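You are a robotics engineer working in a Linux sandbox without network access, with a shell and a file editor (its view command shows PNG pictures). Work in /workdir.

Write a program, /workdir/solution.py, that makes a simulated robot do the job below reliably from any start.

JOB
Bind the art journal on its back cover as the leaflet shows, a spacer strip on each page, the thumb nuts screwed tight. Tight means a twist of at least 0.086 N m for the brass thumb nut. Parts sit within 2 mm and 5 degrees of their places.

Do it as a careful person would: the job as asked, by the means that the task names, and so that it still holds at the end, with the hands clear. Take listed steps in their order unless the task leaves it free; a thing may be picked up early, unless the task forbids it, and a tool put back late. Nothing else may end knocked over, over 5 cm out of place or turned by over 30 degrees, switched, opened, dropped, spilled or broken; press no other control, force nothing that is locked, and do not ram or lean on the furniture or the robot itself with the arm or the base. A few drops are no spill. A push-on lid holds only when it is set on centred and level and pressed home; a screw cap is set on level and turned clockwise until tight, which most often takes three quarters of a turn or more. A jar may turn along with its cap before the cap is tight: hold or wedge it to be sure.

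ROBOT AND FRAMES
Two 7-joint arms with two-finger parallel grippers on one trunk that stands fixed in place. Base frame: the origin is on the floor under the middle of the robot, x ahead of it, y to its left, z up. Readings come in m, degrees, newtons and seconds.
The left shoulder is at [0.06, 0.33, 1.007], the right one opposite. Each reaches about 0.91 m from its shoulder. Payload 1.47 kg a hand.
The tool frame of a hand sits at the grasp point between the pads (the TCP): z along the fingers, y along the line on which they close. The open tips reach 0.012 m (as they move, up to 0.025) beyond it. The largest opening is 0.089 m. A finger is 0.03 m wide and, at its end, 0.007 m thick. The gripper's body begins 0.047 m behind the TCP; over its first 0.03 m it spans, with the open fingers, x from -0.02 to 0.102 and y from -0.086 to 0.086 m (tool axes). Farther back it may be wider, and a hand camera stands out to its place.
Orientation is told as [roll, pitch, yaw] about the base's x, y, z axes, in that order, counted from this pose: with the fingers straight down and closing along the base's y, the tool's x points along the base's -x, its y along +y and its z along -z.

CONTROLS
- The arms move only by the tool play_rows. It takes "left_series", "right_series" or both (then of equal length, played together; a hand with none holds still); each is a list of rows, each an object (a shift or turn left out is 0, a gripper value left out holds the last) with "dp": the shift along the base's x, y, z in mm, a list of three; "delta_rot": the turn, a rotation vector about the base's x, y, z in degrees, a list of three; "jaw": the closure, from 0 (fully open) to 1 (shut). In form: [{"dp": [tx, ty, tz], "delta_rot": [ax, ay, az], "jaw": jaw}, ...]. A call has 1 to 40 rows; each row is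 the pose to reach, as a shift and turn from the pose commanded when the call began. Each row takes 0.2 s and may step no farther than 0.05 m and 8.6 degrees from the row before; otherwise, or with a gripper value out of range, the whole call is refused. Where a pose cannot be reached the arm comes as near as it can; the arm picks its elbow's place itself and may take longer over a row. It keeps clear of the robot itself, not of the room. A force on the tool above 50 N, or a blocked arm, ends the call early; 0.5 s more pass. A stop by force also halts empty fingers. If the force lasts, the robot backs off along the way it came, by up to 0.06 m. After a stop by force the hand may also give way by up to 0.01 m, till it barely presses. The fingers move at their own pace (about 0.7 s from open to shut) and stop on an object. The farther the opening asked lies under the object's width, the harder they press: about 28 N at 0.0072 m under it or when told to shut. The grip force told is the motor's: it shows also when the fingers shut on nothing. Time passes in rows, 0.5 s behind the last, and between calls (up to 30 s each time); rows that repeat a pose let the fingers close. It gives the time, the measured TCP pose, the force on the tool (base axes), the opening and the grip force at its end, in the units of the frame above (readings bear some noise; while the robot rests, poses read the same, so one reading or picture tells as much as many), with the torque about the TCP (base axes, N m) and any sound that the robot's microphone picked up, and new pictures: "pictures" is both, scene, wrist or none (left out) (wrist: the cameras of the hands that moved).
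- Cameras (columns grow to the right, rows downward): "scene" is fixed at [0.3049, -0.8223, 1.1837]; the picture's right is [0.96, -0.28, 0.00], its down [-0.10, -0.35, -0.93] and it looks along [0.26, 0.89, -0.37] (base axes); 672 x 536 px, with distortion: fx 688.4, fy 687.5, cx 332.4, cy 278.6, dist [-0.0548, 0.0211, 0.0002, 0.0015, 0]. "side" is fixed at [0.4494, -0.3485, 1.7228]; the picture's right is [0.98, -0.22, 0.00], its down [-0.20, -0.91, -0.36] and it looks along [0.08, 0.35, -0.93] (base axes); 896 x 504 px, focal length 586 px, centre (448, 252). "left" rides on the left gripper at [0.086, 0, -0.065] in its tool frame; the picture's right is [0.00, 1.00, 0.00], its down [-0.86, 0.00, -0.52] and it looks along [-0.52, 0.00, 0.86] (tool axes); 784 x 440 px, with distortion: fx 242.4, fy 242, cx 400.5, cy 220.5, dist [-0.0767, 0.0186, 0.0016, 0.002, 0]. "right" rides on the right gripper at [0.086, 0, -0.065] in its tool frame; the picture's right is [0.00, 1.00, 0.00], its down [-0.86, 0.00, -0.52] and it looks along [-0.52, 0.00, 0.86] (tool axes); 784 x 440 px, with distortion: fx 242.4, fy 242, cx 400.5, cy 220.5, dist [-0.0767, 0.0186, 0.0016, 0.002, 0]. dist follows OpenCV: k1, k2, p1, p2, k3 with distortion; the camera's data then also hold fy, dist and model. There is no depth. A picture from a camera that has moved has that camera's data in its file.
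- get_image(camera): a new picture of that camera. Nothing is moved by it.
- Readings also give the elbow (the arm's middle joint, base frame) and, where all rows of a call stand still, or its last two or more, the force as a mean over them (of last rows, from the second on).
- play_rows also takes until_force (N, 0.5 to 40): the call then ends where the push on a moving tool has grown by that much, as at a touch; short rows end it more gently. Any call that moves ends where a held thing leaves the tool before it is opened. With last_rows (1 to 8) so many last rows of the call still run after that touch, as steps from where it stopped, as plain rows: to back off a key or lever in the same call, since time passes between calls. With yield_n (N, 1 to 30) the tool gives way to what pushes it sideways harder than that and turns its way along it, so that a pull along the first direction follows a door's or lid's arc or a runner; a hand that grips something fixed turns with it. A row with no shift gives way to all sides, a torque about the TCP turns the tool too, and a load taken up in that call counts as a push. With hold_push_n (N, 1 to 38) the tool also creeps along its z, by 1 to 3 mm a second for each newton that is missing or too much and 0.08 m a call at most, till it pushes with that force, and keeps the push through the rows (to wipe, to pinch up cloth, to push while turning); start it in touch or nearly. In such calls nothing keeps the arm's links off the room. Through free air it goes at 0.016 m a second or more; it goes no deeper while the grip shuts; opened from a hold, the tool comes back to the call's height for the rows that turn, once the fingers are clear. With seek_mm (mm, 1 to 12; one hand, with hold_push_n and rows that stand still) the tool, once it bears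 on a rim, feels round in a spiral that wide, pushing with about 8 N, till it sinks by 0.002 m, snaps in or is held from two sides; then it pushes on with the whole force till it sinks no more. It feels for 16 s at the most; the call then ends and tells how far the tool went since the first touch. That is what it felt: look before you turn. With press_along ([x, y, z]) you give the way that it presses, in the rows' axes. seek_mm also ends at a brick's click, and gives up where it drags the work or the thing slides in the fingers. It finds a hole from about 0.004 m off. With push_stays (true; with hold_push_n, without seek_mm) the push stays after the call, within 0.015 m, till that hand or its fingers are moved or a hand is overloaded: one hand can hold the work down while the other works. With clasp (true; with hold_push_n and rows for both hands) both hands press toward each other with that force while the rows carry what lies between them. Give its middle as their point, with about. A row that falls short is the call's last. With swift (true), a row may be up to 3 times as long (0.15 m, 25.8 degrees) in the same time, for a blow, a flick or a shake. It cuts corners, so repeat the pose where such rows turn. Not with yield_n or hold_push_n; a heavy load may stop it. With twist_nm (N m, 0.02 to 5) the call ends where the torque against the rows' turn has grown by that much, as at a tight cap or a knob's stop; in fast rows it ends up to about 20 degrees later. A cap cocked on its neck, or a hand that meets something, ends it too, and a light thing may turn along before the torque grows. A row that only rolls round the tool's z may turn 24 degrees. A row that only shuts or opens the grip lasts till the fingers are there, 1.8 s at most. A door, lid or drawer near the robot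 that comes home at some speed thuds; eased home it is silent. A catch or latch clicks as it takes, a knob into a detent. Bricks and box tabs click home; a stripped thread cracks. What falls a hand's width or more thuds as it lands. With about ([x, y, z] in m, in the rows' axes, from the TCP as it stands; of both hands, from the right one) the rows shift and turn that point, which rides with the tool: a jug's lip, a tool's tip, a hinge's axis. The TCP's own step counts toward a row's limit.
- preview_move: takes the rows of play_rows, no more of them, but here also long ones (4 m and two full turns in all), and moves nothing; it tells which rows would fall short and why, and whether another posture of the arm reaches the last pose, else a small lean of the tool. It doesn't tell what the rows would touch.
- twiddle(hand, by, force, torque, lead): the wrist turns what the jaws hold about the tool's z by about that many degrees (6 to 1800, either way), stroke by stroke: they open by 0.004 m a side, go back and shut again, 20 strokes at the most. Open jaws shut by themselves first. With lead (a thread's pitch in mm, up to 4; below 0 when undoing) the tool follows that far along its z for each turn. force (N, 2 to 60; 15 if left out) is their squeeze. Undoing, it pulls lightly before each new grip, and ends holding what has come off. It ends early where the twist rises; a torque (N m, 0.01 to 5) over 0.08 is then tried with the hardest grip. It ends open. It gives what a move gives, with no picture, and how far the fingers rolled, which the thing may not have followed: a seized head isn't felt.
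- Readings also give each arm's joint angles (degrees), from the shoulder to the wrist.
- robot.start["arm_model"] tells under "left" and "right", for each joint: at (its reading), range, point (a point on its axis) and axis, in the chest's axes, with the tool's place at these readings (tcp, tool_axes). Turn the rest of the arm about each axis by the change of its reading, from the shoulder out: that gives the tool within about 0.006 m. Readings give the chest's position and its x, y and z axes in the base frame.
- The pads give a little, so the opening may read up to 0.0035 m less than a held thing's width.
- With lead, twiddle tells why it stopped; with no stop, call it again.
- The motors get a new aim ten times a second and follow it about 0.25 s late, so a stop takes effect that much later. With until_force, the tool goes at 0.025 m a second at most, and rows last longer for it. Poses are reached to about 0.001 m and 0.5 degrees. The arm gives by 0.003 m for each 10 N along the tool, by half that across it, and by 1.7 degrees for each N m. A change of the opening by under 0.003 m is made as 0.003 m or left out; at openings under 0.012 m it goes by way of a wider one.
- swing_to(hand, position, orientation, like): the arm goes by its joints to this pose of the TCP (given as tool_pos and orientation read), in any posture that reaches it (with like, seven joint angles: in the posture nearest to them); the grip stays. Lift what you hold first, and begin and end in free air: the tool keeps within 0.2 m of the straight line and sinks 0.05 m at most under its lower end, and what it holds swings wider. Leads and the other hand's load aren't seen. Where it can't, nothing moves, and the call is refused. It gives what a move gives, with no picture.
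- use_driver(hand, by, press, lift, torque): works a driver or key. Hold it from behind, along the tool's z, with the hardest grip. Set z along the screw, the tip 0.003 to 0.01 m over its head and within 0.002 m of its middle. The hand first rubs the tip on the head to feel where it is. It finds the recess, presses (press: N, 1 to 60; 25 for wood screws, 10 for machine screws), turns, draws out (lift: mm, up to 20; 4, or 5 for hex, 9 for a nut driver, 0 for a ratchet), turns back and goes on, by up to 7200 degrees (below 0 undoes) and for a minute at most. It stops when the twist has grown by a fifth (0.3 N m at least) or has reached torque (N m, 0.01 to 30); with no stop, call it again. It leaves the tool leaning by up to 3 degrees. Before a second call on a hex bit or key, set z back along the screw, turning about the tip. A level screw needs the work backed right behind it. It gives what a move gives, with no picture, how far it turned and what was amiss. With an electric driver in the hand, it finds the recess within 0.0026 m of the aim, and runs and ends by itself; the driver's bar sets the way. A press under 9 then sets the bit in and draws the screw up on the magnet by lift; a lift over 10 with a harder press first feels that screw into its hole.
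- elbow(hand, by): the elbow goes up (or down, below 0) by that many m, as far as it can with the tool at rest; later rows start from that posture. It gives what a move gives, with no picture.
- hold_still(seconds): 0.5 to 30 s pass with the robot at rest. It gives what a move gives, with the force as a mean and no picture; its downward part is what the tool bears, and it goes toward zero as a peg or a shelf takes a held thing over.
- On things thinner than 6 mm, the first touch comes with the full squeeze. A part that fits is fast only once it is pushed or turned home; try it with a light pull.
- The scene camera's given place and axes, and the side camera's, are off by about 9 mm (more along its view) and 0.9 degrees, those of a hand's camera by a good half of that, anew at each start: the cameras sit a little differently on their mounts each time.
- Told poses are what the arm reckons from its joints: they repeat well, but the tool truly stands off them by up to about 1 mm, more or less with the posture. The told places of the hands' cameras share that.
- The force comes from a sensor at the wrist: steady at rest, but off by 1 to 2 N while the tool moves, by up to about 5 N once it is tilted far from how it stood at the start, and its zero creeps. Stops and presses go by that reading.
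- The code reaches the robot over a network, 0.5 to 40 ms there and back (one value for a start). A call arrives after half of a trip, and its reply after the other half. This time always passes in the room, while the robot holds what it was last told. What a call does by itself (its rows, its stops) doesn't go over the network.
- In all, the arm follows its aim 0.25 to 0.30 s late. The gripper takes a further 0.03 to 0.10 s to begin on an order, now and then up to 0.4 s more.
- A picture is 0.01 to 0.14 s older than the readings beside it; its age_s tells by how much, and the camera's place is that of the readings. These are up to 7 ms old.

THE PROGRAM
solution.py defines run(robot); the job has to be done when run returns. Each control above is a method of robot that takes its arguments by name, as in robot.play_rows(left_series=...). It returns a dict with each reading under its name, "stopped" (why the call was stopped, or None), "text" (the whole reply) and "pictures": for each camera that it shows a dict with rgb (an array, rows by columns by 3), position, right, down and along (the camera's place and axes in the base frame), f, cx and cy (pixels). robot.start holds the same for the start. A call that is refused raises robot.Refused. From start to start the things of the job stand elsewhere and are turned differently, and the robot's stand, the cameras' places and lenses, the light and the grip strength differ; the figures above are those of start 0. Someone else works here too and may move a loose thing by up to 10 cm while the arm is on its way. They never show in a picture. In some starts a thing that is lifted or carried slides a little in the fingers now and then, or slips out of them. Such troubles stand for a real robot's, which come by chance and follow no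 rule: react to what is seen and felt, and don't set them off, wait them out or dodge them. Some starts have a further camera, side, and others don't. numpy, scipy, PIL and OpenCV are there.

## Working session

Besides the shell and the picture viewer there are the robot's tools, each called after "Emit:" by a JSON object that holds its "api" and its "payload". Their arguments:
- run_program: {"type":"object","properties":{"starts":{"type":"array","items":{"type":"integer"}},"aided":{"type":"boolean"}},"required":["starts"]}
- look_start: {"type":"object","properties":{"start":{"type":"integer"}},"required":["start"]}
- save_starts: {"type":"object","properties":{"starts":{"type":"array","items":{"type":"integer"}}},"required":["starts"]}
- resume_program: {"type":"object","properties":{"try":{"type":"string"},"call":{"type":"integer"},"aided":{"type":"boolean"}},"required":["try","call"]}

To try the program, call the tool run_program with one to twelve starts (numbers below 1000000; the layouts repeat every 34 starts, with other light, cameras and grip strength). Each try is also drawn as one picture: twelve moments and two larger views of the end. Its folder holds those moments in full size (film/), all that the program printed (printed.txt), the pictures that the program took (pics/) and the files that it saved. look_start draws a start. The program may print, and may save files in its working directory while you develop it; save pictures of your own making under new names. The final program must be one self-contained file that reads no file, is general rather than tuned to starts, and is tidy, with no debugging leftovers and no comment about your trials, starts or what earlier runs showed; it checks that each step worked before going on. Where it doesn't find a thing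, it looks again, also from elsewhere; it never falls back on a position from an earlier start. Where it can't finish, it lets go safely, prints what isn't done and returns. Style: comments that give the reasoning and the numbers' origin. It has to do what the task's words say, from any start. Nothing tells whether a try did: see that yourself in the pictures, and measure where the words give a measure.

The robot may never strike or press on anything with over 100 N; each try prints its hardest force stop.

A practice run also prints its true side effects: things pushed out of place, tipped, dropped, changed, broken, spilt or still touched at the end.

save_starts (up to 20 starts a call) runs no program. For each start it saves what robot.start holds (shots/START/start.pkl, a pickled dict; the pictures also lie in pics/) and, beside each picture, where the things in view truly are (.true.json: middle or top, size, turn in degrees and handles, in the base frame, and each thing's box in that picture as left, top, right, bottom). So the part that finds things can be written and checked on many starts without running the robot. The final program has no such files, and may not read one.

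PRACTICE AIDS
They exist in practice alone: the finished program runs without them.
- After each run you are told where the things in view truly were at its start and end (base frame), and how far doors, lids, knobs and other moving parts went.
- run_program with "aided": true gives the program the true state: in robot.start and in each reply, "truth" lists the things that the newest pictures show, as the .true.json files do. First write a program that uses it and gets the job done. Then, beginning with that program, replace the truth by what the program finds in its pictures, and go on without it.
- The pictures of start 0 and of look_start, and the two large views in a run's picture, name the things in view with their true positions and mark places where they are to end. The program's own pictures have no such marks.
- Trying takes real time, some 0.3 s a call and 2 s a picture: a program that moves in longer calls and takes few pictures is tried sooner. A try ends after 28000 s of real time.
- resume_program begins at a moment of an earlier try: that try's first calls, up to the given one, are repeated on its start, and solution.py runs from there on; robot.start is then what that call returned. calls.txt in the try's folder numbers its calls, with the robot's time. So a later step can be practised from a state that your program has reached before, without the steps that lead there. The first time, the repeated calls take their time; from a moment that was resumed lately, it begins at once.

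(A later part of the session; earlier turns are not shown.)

```bash
cd /workdir; ls; ls tools src runs; cat tools/base.py; cat src/motion.py
```

```text
pics
runs
shots
solution.py
src
start0
tools
view
runs:
003_start0
004_start0
005_start0
006_start0
007_start0
008_start0
008_start11
008_start17
008_start19
008_start22
008_start23
008_start29
008_start31
008_start5
008_start8

src:
motion.py

tools:
ba.py
ba2.py
base.py
lay.py
mont.py
summ.py
import pickle, time
import numpy as np, cv2
from scipy.spatial.transform import Rotation as Rot
R0=np.diag([-1.,1.,-1.])
def ori(yaw,roll=0,pitch=0): return Rot.from_euler('zxy',[yaw,roll,pitch],degrees=True).as_matrix()@R0
def ext(w): return np.interp(w,[0,.0179,.0358,.0547,.0707,.089],[.0245,.0254,.0247,.0222,.0187,.0124])
LOG=[]
class Arm:
    def __init__(s,robot,name,st):
        s.robot=robot;s.name=name;s.st=st;s.cp=s.pos;s.cR=s.R
    @property
    def pos(s): return np.array(s.st['r'][s.name+'_tool_pos'])
    @property
    def R(s): return Rot.from_euler('xyz',s.st['r'][s.name+'_orientation'],degrees=True).as_matrix()@R0
    def get(s,k): return s.st['r'][s.name+'_'+k]
    def show(s,tag=''):
        r=s.st['r']
        print(tag,s.name[0],r['time'],s.get('tool_pos'),'err',((s.pos-s.cp)*1000).round(1),Rot.from_matrix(s.R@s.cR.T).as_rotvec(degrees=True).round(1),'F',s.get('wrist_force'),s.get('wrist_torque'),'w',s.get('gripper_width'),s.get('gripper_force'),(r['stopped'] or '')[:90],[l for l in r['text'].split('\n') if not l.startswith(('left_','right_','time','chest','stopped','left joints','right joints'))] or '')
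    def go(s,p=None,R=None,jaw=None,step=0.04,hold=0,tag=None,**kw):
        dp=np.zeros(3) if p is None else np.array(p)-s.cp
        rv=np.zeros(3) if R is None else Rot.from_matrix(R@s.cR.T).as_rotvec(degrees=True)
        n=int(max(1,np.ceil(np.linalg.norm(dp)/step),np.ceil(np.linalg.norm(rv)/8)))
        rows=[]
        for i in list(range(1,n+1))+[n]*hold:
            row={'dp':list(dp*1000*i/n),'delta_rot':list(rv*i/n)}
            if jaw is not None: row['jaw']=jaw
            rows.append(row)
        r=s.robot.play_rows(**{s.name+'_series':rows},**kw)
        s.st['r']=r
        f=1
        if r['stopped']:
            if np.linalg.norm(dp)>1e-4: f=(s.pos-s.cp)@dp/(dp@dp)
            elif np.linalg.norm(rv)>1e-3: f=Rot.from_matrix(s.R@s.cR.T).as_rotvec(degrees=True)@rv/(rv@rv)
        s.cp=s.cp+f*dp;s.cR=Rot.from_rotvec(rv*f,degrees=True).as_matrix()@s.cR
        if tag is not None or r['stopped']: s.show(tag or '')
        return r
    def rest(s,t=0.5,tag=None):
        s.st['r']=s.robot.hold_still(seconds=t)
        if tag is not None: s.show(tag)
    def snap(s,tag,cam=None):
        cam=cam or s.name
        s.rest()
        r=s.robot.get_image(camera=cam)
        p=dict(r['pictures'][cam]);p['tag']=tag;p['cam']=cam;p['state']={k:v for k,v in s.st['r'].items() if k not in('pictures','text')}
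        p['truth']=r.get('truth')
        LOG.append(p)
        cv2.imwrite(f'x_{len(LOG):02d}_{tag}.png',p['rgb'][:,:,::-1])
        pickle.dump(LOG,open('log.pkl','wb'))
        return r
def near(r,p,rad=0.05):
    for t in r.get('truth') or []:
        if np.hypot(*(np.array(t['centre'][:2])-p[:2]))<rad and 'board' not in t['name']: print('      T',t['name'],t['centre'],t['yaw'],t['tilt'],t['foot_top_z'])
UP = np.array([0.0, 0.0, 1.0])
DOWN_FAR = np.diag([1.0, -1.0, -1.0])    # fingers down, camera on the far side
DOWN_NEAR = np.diag([-1.0, 1.0, -1.0])   # the pose that orientations are told from


def turn(axis, degrees):
    return Rot.from_rotvec(np.multiply(axis, degrees), degrees=True).as_matrix()


def wrap(degrees):
    return (degrees + 180.0) % 360.0 - 180.0


def azimuth(v):
    return np.degrees(np.arctan2(v[1], v[0]))


def hand_axes(bearing, lean=(0.0, 0.0, 0.0)):
    """Tool axes with the camera at this bearing from the TCP, then leaned (rotation vector)."""
    return turn(lean, 1.0) @ turn(UP, bearing) @ DOWN_FAR


def split_axes(axes):
    """The inverse of hand_axes."""
    normal = np.cross(-UP, axes[:, 2])
    sine = np.linalg.norm(normal)
    lean = normal / max(sine, 1e-9) * np.degrees(np.arctan2(sine, -axes[2, 2]))
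    return azimuth((turn(lean, -1.0) @ axes)[:, 0]), lean
```

```bash
cd /workdir; cat tools/ba2.py; echo ------; cat tools/ba.py; echo -----; cat solution.py; echo ----; cat tools/lay.py; cat tools/mont.py
```

```text
exec(open('tools/ba.py').read().split("ims=[]")[0].replace("contrastThreshold=0.02","contrastThreshold=0.02,enable_precise_upscale=True"))
def show(i,cx,cy,z,hx=0.036,hy=0.07):
    im=rect(i,cx-hx,cx+hx,cy-hy,cy+hy,z)[:360,:700].copy()
    im=(255*(im/255.)**0.7).astype(np.uint8)
    for k in range(-70,71,10):
        cv2.line(im,(350+5*k,0),(350+5*k,8),(0,0,255),1);cv2.line(im,(0,180+5*k),(8,180+5*k),(0,0,255),1)
    return im
ims=[show(11,.648,-.025,.76),show(11,.648,-.025,.795),show(12,.648,-.025,.795),show(10,.55,-.101,.76),show(8,.71,-.261,.76),show(9,.542,-.26,.76)]
cv2.imwrite('view/m.png',np.vstack([np.hstack(ims[k:k+2]) for k in(0,2,4)]))
------
import pickle,numpy as np,cv2,sys
from scipy.spatial.transform import Rotation as Rot
from scipy.optimize import least_squares
L=pickle.load(open(sys.argv[1],'rb'))
L=[p for p in L if p['cam'] in('right',)]
R0=np.diag([-1.,1.,-1.])
def K(p): return np.array([[p['f'],0,p['cx']],[0,p['fy'],p['cy']],[0,0,1]])
def Rc(p): return Rot.from_matrix(np.array([p['right'],p['down'],p['along']]).T).as_matrix()
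for p in L[:4]:
    Rt=Rot.from_euler('xyz',p['state']['right_orientation'],degrees=True).as_matrix()@R0
    print(Rt.T@(p['position']-np.array(p['state']['right_tool_pos'])),(Rt.T@Rc(p)).round(4).T.ravel(),p['age_s'])
sift=cv2.SIFT_create(contrastThreshold=0.02)
F=[]
for p in L:
    g=cv2.cvtColor(p['rgb'],cv2.COLOR_RGB2GRAY)
    k,d=sift.detectAndCompute(g,None)
    xy=np.array([q.pt for q in k])
    n=cv2.undistortPointsIter(xy[:,None],K(p),np.array(p['dist']),None,None,(3,50,1e-9))[:,0]
    F.append((np.c_[n,np.ones(len(n))],d))
bf=cv2.BFMatcher();M=[]
for i in range(len(L)):
    for j in range(i):
        if np.linalg.norm(L[i]['position']-L[j]['position'])<0.02: continue
        m=[a for a,b in bf.knnMatch(F[i][1],F[j][1],k=2) if a.distance<0.65*b.distance]
        for a in m: M.append((i,j,*F[i][0][a.queryIdx],*F[j][0][a.trainIdx]))
M=np.array(M);print(len(M))
I=M[:,0].astype(int);J=M[:,1].astype(int)
P=np.array([p['position'] for p in L]);RR=np.array([Rc(p) for p in L])
def res(x,full=False):
    R=RR@Rot.from_rotvec(x[3:6]).as_matrix();C=P+RR@x[:3]
    a=np.einsum('nij,nj->ni',R[I],M[:,2:5]);b=np.einsum('nij,nj->ni',R[J],M[:,5:8])
    a/=np.linalg.norm(a,axis=1)[:,None];b/=np.linalg.norm(b,axis=1)[:,None]
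    t=C[J]-C[I];n=np.cross(a,b);nn=np.linalg.norm(n,axis=1)
    gap=(t*n).sum(1)/nn
    s=(np.cross(t,b)*n).sum(1)/nn**2;u=(np.cross(t,a)*n).sum(1)/nn**2
    r=gap/np.hypot(s,u)*242
    if full: return r,s,u,C[I]+a*s[:,None]
    return r
r,s,u,X=res(np.zeros(6),True)
ok=(abs(r)<12)&(s>0.05)&(u>0.05)&(s<0.8)
M=M[ok];I=I[ok];J=J[ok];print(len(M))
x=np.zeros(6)
for fs in(4,1,.4):
    o=least_squares(res,x,loss='cauchy',f_scale=fs,x_scale=[1e-3]*3+[3e-3]*3);x=o.x
    r=res(x);print(x[:3]*1000,np.degrees(x[3:]),np.median(abs(r)))
print('sd',np.sqrt(np.diag(np.linalg.inv(o.jac.T@o.jac)))*0.4*1000)
pickle.dump(x,open('view/he.pkl','wb'))
R=RR@Rot.from_rotvec(x[3:6]).as_matrix();C=P+RR@x[:3]
def rect(i,x0,x1,y0,y1,z,res=0.0002):
    p=L[i]
    xs=np.arange(x1,x0,-res);ys=np.arange(y1,y0,-res)
    G=np.stack(np.broadcast_arrays(xs[:,None],ys[None],z),-1)
    c=(G-C[i])@R[i]
    uv=cv2.projectPoints(c.reshape(-1,3),np.zeros(3),np.zeros(3),K(p),np.array(p['dist']))[0].reshape(len(xs),len(ys),2).astype(np.float32)
    return cv2.remap(p['rgb'],uv[...,0],uv[...,1],cv2.INTER_CUBIC)[:,:,::-1].copy()
ims=[]
for i in (0,2,4,7):
    im=rect(i,0.59,0.66,-0.33,-0.19,0.760)
    cv2.rectangle(im,(50+5*1,int((0.66-0.6535)/0.0002)),(655,int((0.66-0.5985)/0.0002)),(0,0,255),1)
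    ims.append(im[:350,:700])
cv2.imwrite('view/m.png',np.vstack([np.hstack(ims[:2]),np.hstack(ims[2:])]))
-----
import pickle,time
import numpy as np, cv2
from scipy.spatial.transform import Rotation as Rot
UP = np.array([0.0, 0.0, 1.0])
DOWN_FAR = np.diag([1.0, -1.0, -1.0])    # fingers down, camera on the far side
DOWN_NEAR = np.diag([-1.0, 1.0, -1.0])   # the pose that orientations are told from


def turn(axis, degrees):
    return Rot.from_rotvec(np.multiply(axis, degrees), degrees=True).as_matrix()


def wrap(degrees):
    return (degrees + 180.0) % 360.0 - 180.0


def azimuth(v):
    return np.degrees(np.arctan2(v[1], v[0]))


def hand_axes(bearing, lean=(0.0, 0.0, 0.0)):
    """Tool axes with the camera at this bearing from the TCP, then leaned (rotation vector)."""
    return turn(lean, 1.0) @ turn(UP, bearing) @ DOWN_FAR


def split_axes(axes):
    """The inverse of hand_axes."""
    normal = np.cross(-UP, axes[:, 2])
    sine = np.linalg.norm(normal)
    lean = normal / max(sine, 1e-9) * np.degrees(np.arctan2(sine, -axes[2, 2]))
    return azimuth((turn(lean, -1.0) @ axes)[:, 0]), lean
def run(robot):
    r=robot.start
    g=[t for t in r['truth'] if t['name']=='pink page'][0]
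    B=np.array(g['centre'])+[0.022,-0.236,0]
    LOG=[{'truth':r['truth'],'B':B}]
    cur={}
    for n,s in(('left',1),('right',-1)):
        p=np.array(r[n+'_tool_pos']);R=Rot.from_euler('xyz',r[n+'_orientation'],degrees=True).as_matrix()@DOWN_NEAR
        b,l=split_axes(R);c=s*r[n+'_joint angles'][6]
        cur[n]=[p,c+wrap(b-c),l]
    for dx,dy,dz,b,lean in[(-.07,.16,.17,-120,(0,-12,0)),(-.04,.20,.11,-135,(0,0,0)),(-.06,.15,.11,-90,(0,0,0)),(-.06,.23,.09,-60,(-18,0,0)),(-.06,.20,.11,0,(0,-18,0)),(-.06,.20,.11,90,(0,0,0))]:
        tg={n:[B+[dx,s*dy,dz],s*b,np.array(lean)*[s,1,1]] for n,s in(('left',1),('right',-1))}
        N=int(np.ceil(max(max(np.linalg.norm(tg[n][0]-cur[n][0])/0.04,np.hypot(tg[n][1]-cur[n][1],np.linalg.norm(tg[n][2]-cur[n][2]))/8.2) for n in cur)))
        rows={}
        for n in cur:
            Ra=hand_axes(*cur[n][1:]);rows[n+'_series']=[]
            for i in range(1,N+1):
                f=i/N;p,bb,l=[a+(c-a)*f for a,c in zip(cur[n],tg[n])]
                rows[n+'_series'].append({'dp':list((p-cur[n][0])*1000),'delta_rot':list(Rot.from_matrix(hand_axes(bb,l)@Ra.T).as_rotvec(degrees=True)),'jaw':0})
        r=robot.play_rows(**rows);cur=tg
        r=robot.hold_still(seconds=0.5)
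        for n in cur:
            print(n,r['time'],((r[n+'_tool_pos']-cur[n][0])*1000).round(1),r[n+'_joint angles'])
            p=dict(robot.get_image(camera=n)['pictures'][n]);p['cam']=n;p['state']={k:v for k,v in r.items() if k not in('pictures','text','truth')}
            LOG.append(p)
    pickle.dump(LOG,open('log.pkl','wb'))
----
import json,glob,pickle,sys,numpy as np
def layout(i):
    th={}
    for f in glob.glob(f'shots/{i}/pics/*.true.json'):
        for t in json.load(open(f))['things']:
            th[(t['name'],tuple(t['centre']))]=t
    g=[t for t in th.values() if t['name']=='pink page'][0]
    B=np.array(g['centre'][:2])+[0.022,-0.236]
    nuts=[t for t in th.values() if 'nut' in t['name']]
    return B,nuts,g
if __name__=='__main__':
  for i in range(34):
    B,nuts,g=layout(i)
    s=pickle.load(open(f'shots/{i}/start.pkl','rb'))
    d=lambda p,sy:np.hypot(p[0]-0.06,p[1]-sy)
    print(i,B.round(3),g['yaw'],g['foot_top_z'][0],'L/R to back %.3f %.3f'%(d(B,.33),d(B,-.33)),'posts',[round(min(d(B+[.02,y],.33),d(B+[.02,y],-.33)),3).item() for y in(.045,-.045)],'nuts',[(((np.array(n['centre'][:2])-B)*1000).round().astype(int).tolist(),n['foot_top_z'][0],round(min(d(n['centre'],.33),d(n['centre'],-.33)),2).item()) for n in nuts],round(s['pictures']['left']['f']),s['pictures']['left']['rgb'].shape[:2],round(s['left_joint angles'][6]),round(s['right_joint angles'][6]))
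import sys,cv2,numpy as np
def mont(files,out,cols,scale=1.0,crop=None):
    ims=[]
    for f in files:
        im=cv2.imread(f)
        if im is None: continue
        if crop: im=im[crop[1]:crop[3],crop[0]:crop[2]]
        im=cv2.resize(im,None,fx=scale,fy=scale,interpolation=cv2.INTER_AREA if scale<1 else cv2.INTER_CUBIC)
        cv2.putText(im,f.replace('/pics/','/')[-28:],(3,14),0,0.45,(0,255,255),1)
        ims.append(im)
    h=max(i.shape[0] for i in ims);w=max(i.shape[1] for i in ims)
    rows=(len(ims)+cols-1)//cols
    M=np.zeros((rows*h,cols*w,3),np.uint8)
    for k,i in enumerate(ims): M[k//cols*h:k//cols*h+i.shape[0],k%cols*w:k%cols*w+i.shape[1]]=i
    cv2.imwrite(out,M)
if __name__=='__main__':
    import argparse
    p=argparse.ArgumentParser();p.add_argument('files',nargs='+');p.add_argument('-o',default='view/m.png');p.add_argument('-c',type=int,default=3);p.add_argument('-s',type=float,default=1);p.add_argument('--crop',type=int,nargs=4)
    a=p.parse_args();mont(a.files,a.o,a.c,a.s,a.crop)
```

```bash
cd /workdir; python3 - <<'E'
import pickle,cv2,numpy as np
L=pickle.load(open('runs/008_start5/log.pkl','rb'))
ims=[cv2.resize(p['rgb'][:,:,::-1],None,fx=0.8,fy=0.8,interpolation=cv2.INTER_AREA) for p in L[1:]]
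cv2.imwrite('view/m.png',np.vstack([np.hstack(ims[k:k+2]) for k in range(0,8,2)]))
print(L[0]['B'])
for t in L[0]['truth']: print(t)
E
```

```text
[ 0.698 -0.125  0.76 ]
{'name': 'blue page', 'centre': [0.592, 0.111, 0.76], 'size': [0.12, 0.055, 0.005], 'yaw': -90.0, 'tilt': 0, 'foot_top_z': [0.757, 0.762]}
{'name': 'spacer strip', 'centre': [0.578, -0.049, 0.758], 'size': [0.12, 0.015, 0.003], 'yaw': -90.0, 'tilt': 0, 'foot_top_z': [0.757, 0.76]}
{'name': 'yellow page', 'centre': [0.676, -0.361, 0.76], 'size': [0.12, 0.055, 0.005], 'yaw': -90.0, 'tilt': 0, 'foot_top_z': [0.757, 0.762]}
{'name': 'spacer strip', 'centre': [0.578, -0.201, 0.758], 'size': [0.12, 0.015, 0.003], 'yaw': -90.0, 'tilt': 0, 'foot_top_z': [0.757, 0.76]}
{'name': 'green page', 'centre': [0.76, 0.111, 0.76], 'size': [0.12, 0.055, 0.005], 'yaw': -90.0, 'tilt': 0, 'foot_top_z': [0.757, 0.762]}
{'name': 'spacer strip', 'centre': [0.622, -0.049, 0.758], 'size': [0.12, 0.015, 0.003], 'yaw': -90.0, 'tilt': 0, 'foot_top_z': [0.757, 0.76]}
{'name': 'pink page', 'centre': [0.676, 0.111, 0.76], 'size': [0.12, 0.055, 0.005], 'yaw': -90.0, 'tilt': 0, 'foot_top_z': [0.757, 0.762]}
{'name': 'spacer strip', 'centre': [0.622, -0.201, 0.758], 'size': [0.12, 0.015, 0.003], 'yaw': -90.0, 'tilt': 0, 'foot_top_z': [0.757, 0.76]}
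{'name': 'front cover', 'centre': [0.76, -0.361, 0.758], 'size': [0.126, 0.058, 0.003], 'yaw': -90.0, 'tilt': 0, 'foot_top_z': [0.757, 0.76]}
{'name': 'cream washer', 'centre': [0.592, -0.33, 0.758], 'size': [0.019, 0.019, 0.003], 'yaw': -90.0, 'tilt': 0, 'foot_top_z': [0.757, 0.76]}
{'name': 'cream washer', 'centre': [0.592, -0.39, 0.758], 'size': [0.019, 0.019, 0.003], 'yaw': -90.0, 'tilt': 0, 'foot_top_z': [0.757, 0.76]}
{'name': 'brass thumb nut', 'centre': [0.547, -0.154, 0.746], 'size': [0.018, 0.018, 0.012], 'yaw': -91.0, 'tilt': 0, 'foot_top_z': [0.74, 0.752]}
{'name': 'brass thumb nut', 'centre': [0.769, -0.147, 0.755], 'size': [0.018, 0.018, 0.012], 'yaw': -82.0, 'tilt': 0, 'foot_top_z': [0.749, 0.761]}
{'name': 'letter y block', 'centre': [0.641, -0.503, 0.762], 'size': [0.016, 0.022, 0.027], 'yaw': -90.0, 'tilt': 0, 'foot_top_z': [0.749, 0.776]}
{'name': 'letter k block', 'centre': [0.641, -0.551, 0.762], 'size': [0.016, 0.022, 0.027], 'yaw': -90.0, 'tilt': 0, 'foot_top_z': [0.749, 0.776]}
{'name': 'letter e block', 'centre': [0.696, -0.503, 0.762], 'size': [0.016, 0.022, 0.027], 'yaw': -90.0, 'tilt': 0, 'foot_top_z': [0.749, 0.776]}
```

View /workdir/view/m.png

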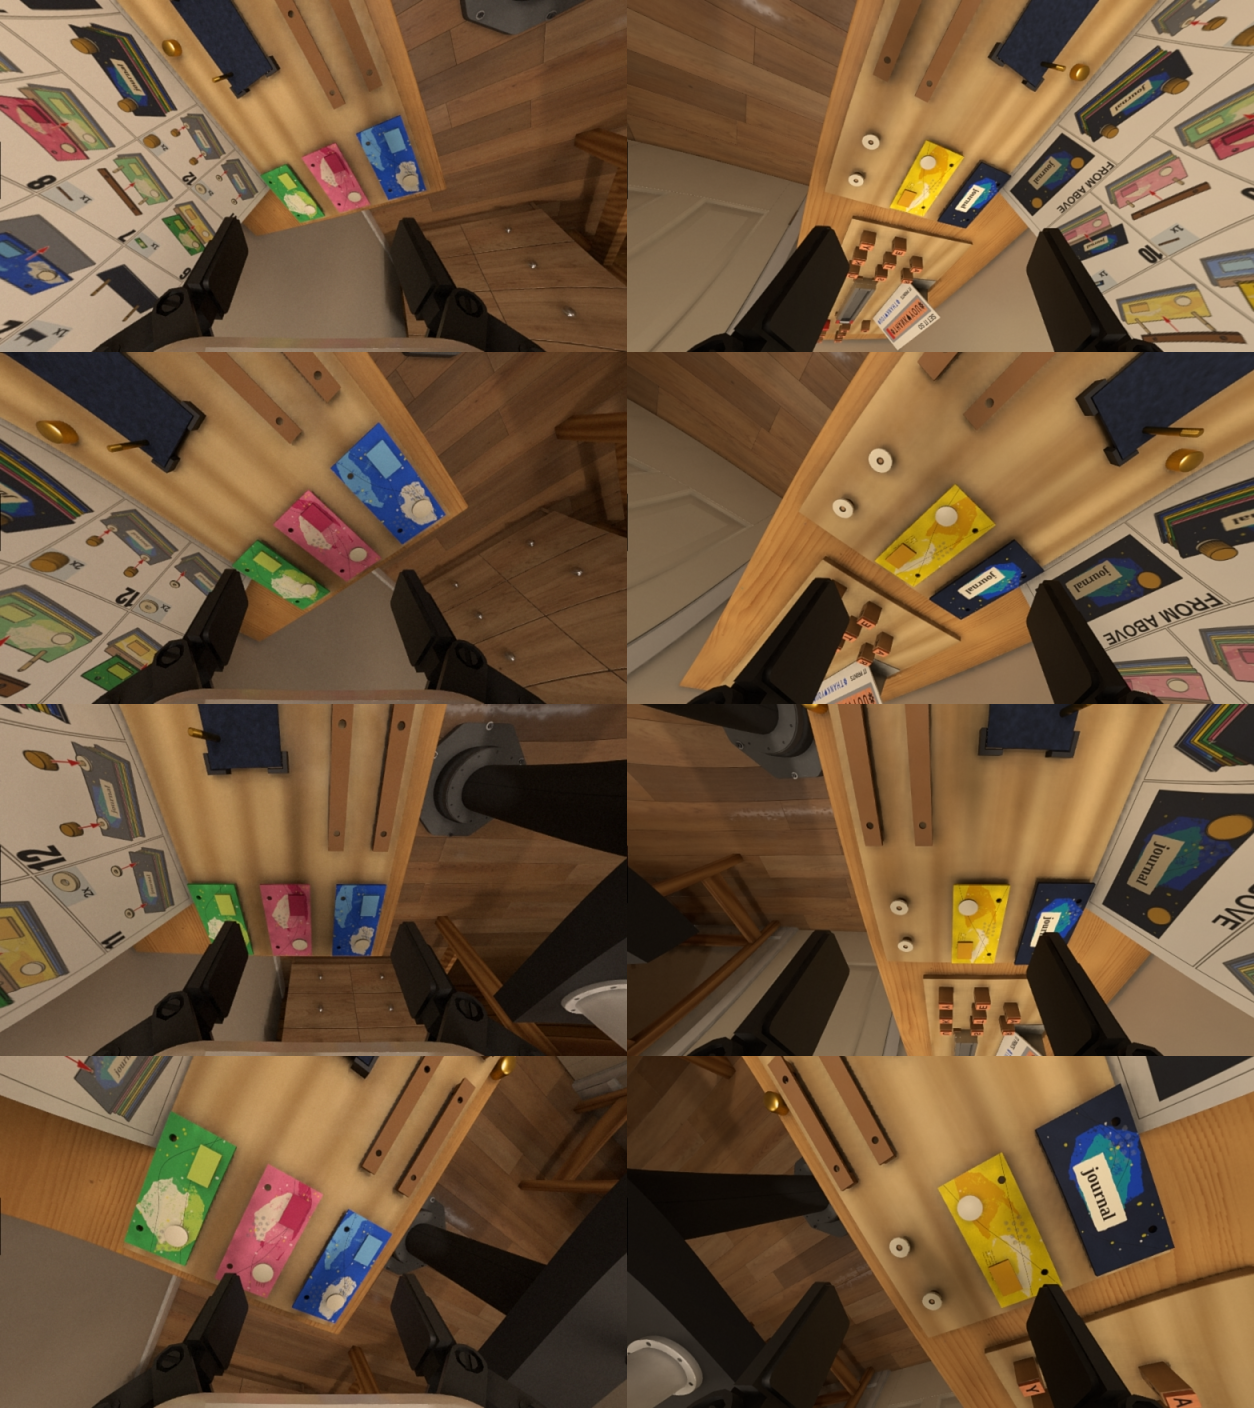

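```bash
cd /workdir; ls shots/5/pics; python3 tools/mont.py shots/5/pics/000_left.png shots/5/pics/000_right.png shots/23/pics/000_left.png shots/23/pics/000_right.png shots/11/pics/000_left.png shots/11/pics/000_right.png shots/0/pics/000_left.png shots/0/pics/000_right.png -c 2 -s 0.7 -o view/m.png; python3 tools/mont.py shots/0/pics/000_scene.png shots/5/pics/000_scene.png shots/23/pics/000_scene.png shots/0/pics/000_side.png -c 2 -s 0.8 -o view/m2.png; python3 - <<'E'
import pickle,numpy as np
for i in range(34):
    s=pickle.load(open(f'/workdir/shots/{i}/start.pkl','rb'))
    print(i,s['left_tool_pos'],s['left_orientation'],s['right_tool_pos'],s['right_orientation'],s['chest position'],list(s['pictures']))
print([k for k in s])
E
```

```text
000_left.json
000_left.png
000_left.true.json
000_right.json
000_right.png
000_right.true.json
000_scene.json
000_scene.png
000_scene.true.json
000_side.json
000_side.png
000_side.true.json
0 [0.4384, 0.1491, 1.0109] [0.0, 0.0, 0.0] [0.4026, -0.2281, 1.0363] [0.0, -0.1, -0.1] [-0.0, 0.0001, 1.0072] ['scene', 'right', 'left', 'side']
1 [0.423, 0.1881, 1.0265] [0.0, 0.0, 0.0] [0.4222, -0.1889, 1.077] [-0.1, 0.0, 0.0] [0.0, -0.0002, 1.0071] ['scene', 'right', 'left', 'side']
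2 [0.4123, 0.2104, 1.0949] [0.0, 0.0, 0.0] [0.4252, -0.1838, 1.0685] [-0.1, -0.1, -0.1] [-0.0001, -0.0001, 1.0071] ['scene', 'right', 'left', 'side']
3 [0.4829, 0.2293, 1.0027] [0.0, -0.1, 0.1] [0.4367, -0.1526, 0.9978] [0.0, 0.1, -0.1] [-0.0001, 0.0002, 1.0072] ['scene', 'right', 'left', 'side']
4 [0.4547, 0.2106, 1.068] [0.0, 0.0, 0.0] [0.4359, -0.1567, 1.065] [0.0, -0.1, -0.1] [0.0001, -0.0, 1.0072] ['scene', 'right', 'left', 'side']
5 [0.4358, 0.1554, 1.0368] [0.0, 0.0, -0.1] [0.4954, -0.3661, 1.0147] [0.0, 0.0, 0.0] [0.0, -0.0, 1.007] ['scene', 'right', 'left', 'side']
6 [0.4491, 0.1104, 1.0054] [0.0, 0.0, -0.1] [0.3948, -0.2413, 1.0699] [0.0, 0.0, 0.0] [-0.0001, 0.0001, 1.007] ['scene', 'right', 'left', 'side']
7 [0.4965, 0.0863, 1.0302] [0.0, 0.0, 0.0] [0.3927, -0.2455, 1.0995] [0.0, -0.1, -0.1] [-0.0001, 0.0, 1.0071] ['scene', 'right', 'left', 'side']
8 [0.406, 0.222, 1.0596] [0.0, 0.0, 0.0] [0.4333, -0.1609, 0.9913] [0.0, 0.0, 0.1] [-0.0001, 0.0001, 1.0069] ['scene', 'right', 'left', 'side']
9 [0.4239, 0.1851, 1.0151] [0.0, 0.0, 0.0] [0.4319, -0.1657, 1.0056] [0.0, -0.1, 0.3] [0.0002, 0.0001, 1.0071] ['scene', 'right', 'left', 'side']
10 [0.4888, 0.215, 0.9961] [-0.1, 0.1, 0.0] [0.3531, -0.1694, 1.097] [0.0, 0.0, 0.0] [-0.0001, -0.0, 1.0071] ['scene', 'right', 'left', 'side']
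11 [0.4151, 0.2041, 1.0881] [0.1, 0.1, 0.0] [0.4455, -0.1236, 1.0336] [0.0, 0.1, 0.1] [0.0, -0.0001, 1.007] ['scene', 'right', 'left', 'side']
12 [0.4275, 0.177, 1.0214] [0.0, 0.0, 0.0] [0.4469, -0.1203, 0.9984] [0.2, 0.0, -0.1] [0.0, 0.0, 1.007] ['scene', 'right', 'left', 'side']
13 [0.4268, 0.1789, 1.0815] [0.0, 0.0, 0.0] [0.4322, -0.1643, 1.0329] [-0.1, 0.0, 0.1] [-0.0001, 0.0002, 1.007] ['scene', 'right', 'left', 'side']
14 [0.3943, 0.2425, 1.0868] [0.0, 0.0, 0.0] [0.4588, -0.06, 0.9955] [0.0, 0.0, 0.0] [-0.0001, 0.0002, 1.0069] ['scene', 'right', 'left', 'side']
15 [0.4552, 0.2671, 1.0052] [-0.2, 0.0, -0.1] [0.4309, -0.1694, 1.0163] [0.0, 0.0, 0.0] [-0.0001, 0.0001, 1.0071] ['scene', 'right', 'left', 'side']
16 [0.4216, 0.191, 1.0697] [0.0, 0.0, 0.0] [0.4295, -0.1714, 1.0329] [0.0, 0.0, 0.0] [0.0001, -0.0001, 1.007] ['scene', 'right', 'left', 'side']
17 [0.3861, 0.0655, 1.0634] [0.0, 0.0, 0.0] [0.4075, -0.2755, 1.0753] [-0.2, -0.1, 0.1] [0.0, -0.0, 1.0069] ['scene', 'right', 'left', 'side']
18 [0.4517, 0.1018, 1.0423] [0.0, 0.0, 0.0] [0.3899, -0.2492, 1.0999] [0.0, -0.1, 0.0] [-0.0002, 0.0001, 1.0071] ['scene', 'right', 'left', 'side']
19 [0.4362, 0.1542, 1.0694] [0.0, 0.0, 0.0] [0.4411, -0.2515, 0.9983] [0.0, 0.0, 0.0] [0.0002, 0.0001, 1.0069] ['scene', 'right', 'left', 'side']
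20 [0.4383, 0.3052, 1.014] [0.0, 0.0, 0.0] [0.4382, -0.1495, 1.0479] [0.0, 0.0, -0.1] [0.0001, -0.0, 1.0069] ['scene', 'right', 'left', 'side']
21 [0.4136, 0.2083, 1.0273] [0.0, 0.1, 0.0] [0.4276, -0.1775, 1.0538] [0.0, -0.1, -0.1] [0.0001, -0.0002, 1.0069] ['scene', 'right', 'left', 'side']
22 [0.3765, 0.2692, 1.0994] [0.0, 0.0, 0.0] [0.4905, -0.1081, 1.046] [0.0, 0.0, 0.0] [0.0001, 0.0, 1.0071] ['scene', 'right', 'left', 'side']
23 [0.3681, 0.1334, 1.0979] [-0.1, -0.1, 0.0] [0.3876, -0.2533, 1.0653] [0.0, 0.0, 0.0] [-0.0001, -0.0, 1.007] ['scene', 'right', 'left', 'side']
24 [0.3989, 0.2355, 1.0655] [0.0, -0.1, 0.1] [0.439, -0.1462, 1.0305] [0.0, 0.0, 0.0] [-0.0001, 0.0001, 1.0071] ['scene', 'right', 'left', 'side']
25 [0.361, 0.1524, 1.0929] [0.0, 0.0, 0.0] [0.4407, -0.1408, 1.0234] [0.0, 0.0, 0.0] [0.0, -0.0, 1.0072] ['scene', 'right', 'left', 'side']
26 [0.4573, 0.0704, 0.9977] [0.0, 0.0, 0.0] [0.4112, -0.2124, 1.078] [0.0, 0.0, 0.0] [0.0, -0.0001, 1.007] ['scene', 'right', 'left', 'side']
27 [0.384, 0.2581, 1.0994] [0.0, 0.1, 0.0] [0.443, -0.1344, 1.056] [0.1, 0.0, -0.1] [-0.0, 0.0, 1.0069] ['scene', 'right', 'left', 'side']
28 [0.4396, 0.1459, 1.0452] [0.0, 0.1, 0.0] [0.4238, -0.1866, 1.0558] [0.0, -0.1, 0.0] [0.0001, -0.0, 1.0071] ['scene', 'right', 'left', 'side']
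29 [0.4361, 0.1566, 1.0484] [0.0, 0.0, 0.1] [0.3716, -0.1221, 1.0836] [0.0, 0.0, 0.1] [-0.0001, -0.0001, 1.0069] ['scene', 'right', 'left', 'side']
30 [0.4375, 0.1501, 1.0521] [0.0, 0.0, 0.0] [0.3673, -0.1334, 1.0957] [-0.2, 0.0, 0.1] [-0.0001, -0.0001, 1.0068] ['scene', 'right', 'left', 'side']
31 [0.3852, 0.0696, 1.0774] [0.0, 0.1, 0.0] [0.4069, -0.2215, 1.0411] [-0.1, 0.0, -0.1] [-0.0, -0.0001, 1.007] ['scene', 'right', 'left', 'side']
32 [0.41, 0.2135, 1.0976] [0.1, -0.1, 0.1] [0.4485, -0.1142, 0.9961] [0.0, 0.0, 0.0] [-0.0, 0.0, 1.0069] ['scene', 'right', 'left', 'side']
33 [0.4824, 0.2285, 1.0098] [0.0, -0.1, 0.0] [0.4333, -0.1623, 1.0736] [0.0, -0.1, 0.0] [0.0001, -0.0001, 1.007] ['scene', 'right', 'left', 'side']
['stopped', 'text', 'time', 'left_tool_pos', 'left_orientation', 'left_wrist_force', 'left_wrist_torque', 'left_gripper_width', 'left_gripper_force', 'left_joint angles', 'left_elbow', 'right_tool_pos', 'right_orientation', 'right_wrist_force', 'right_wrist_torque', 'right_gripper_width', 'right_gripper_force', 'right_joint angles', 'right_elbow', 'chest position', 'chest axes', 'pictures', 'arm_model']
```

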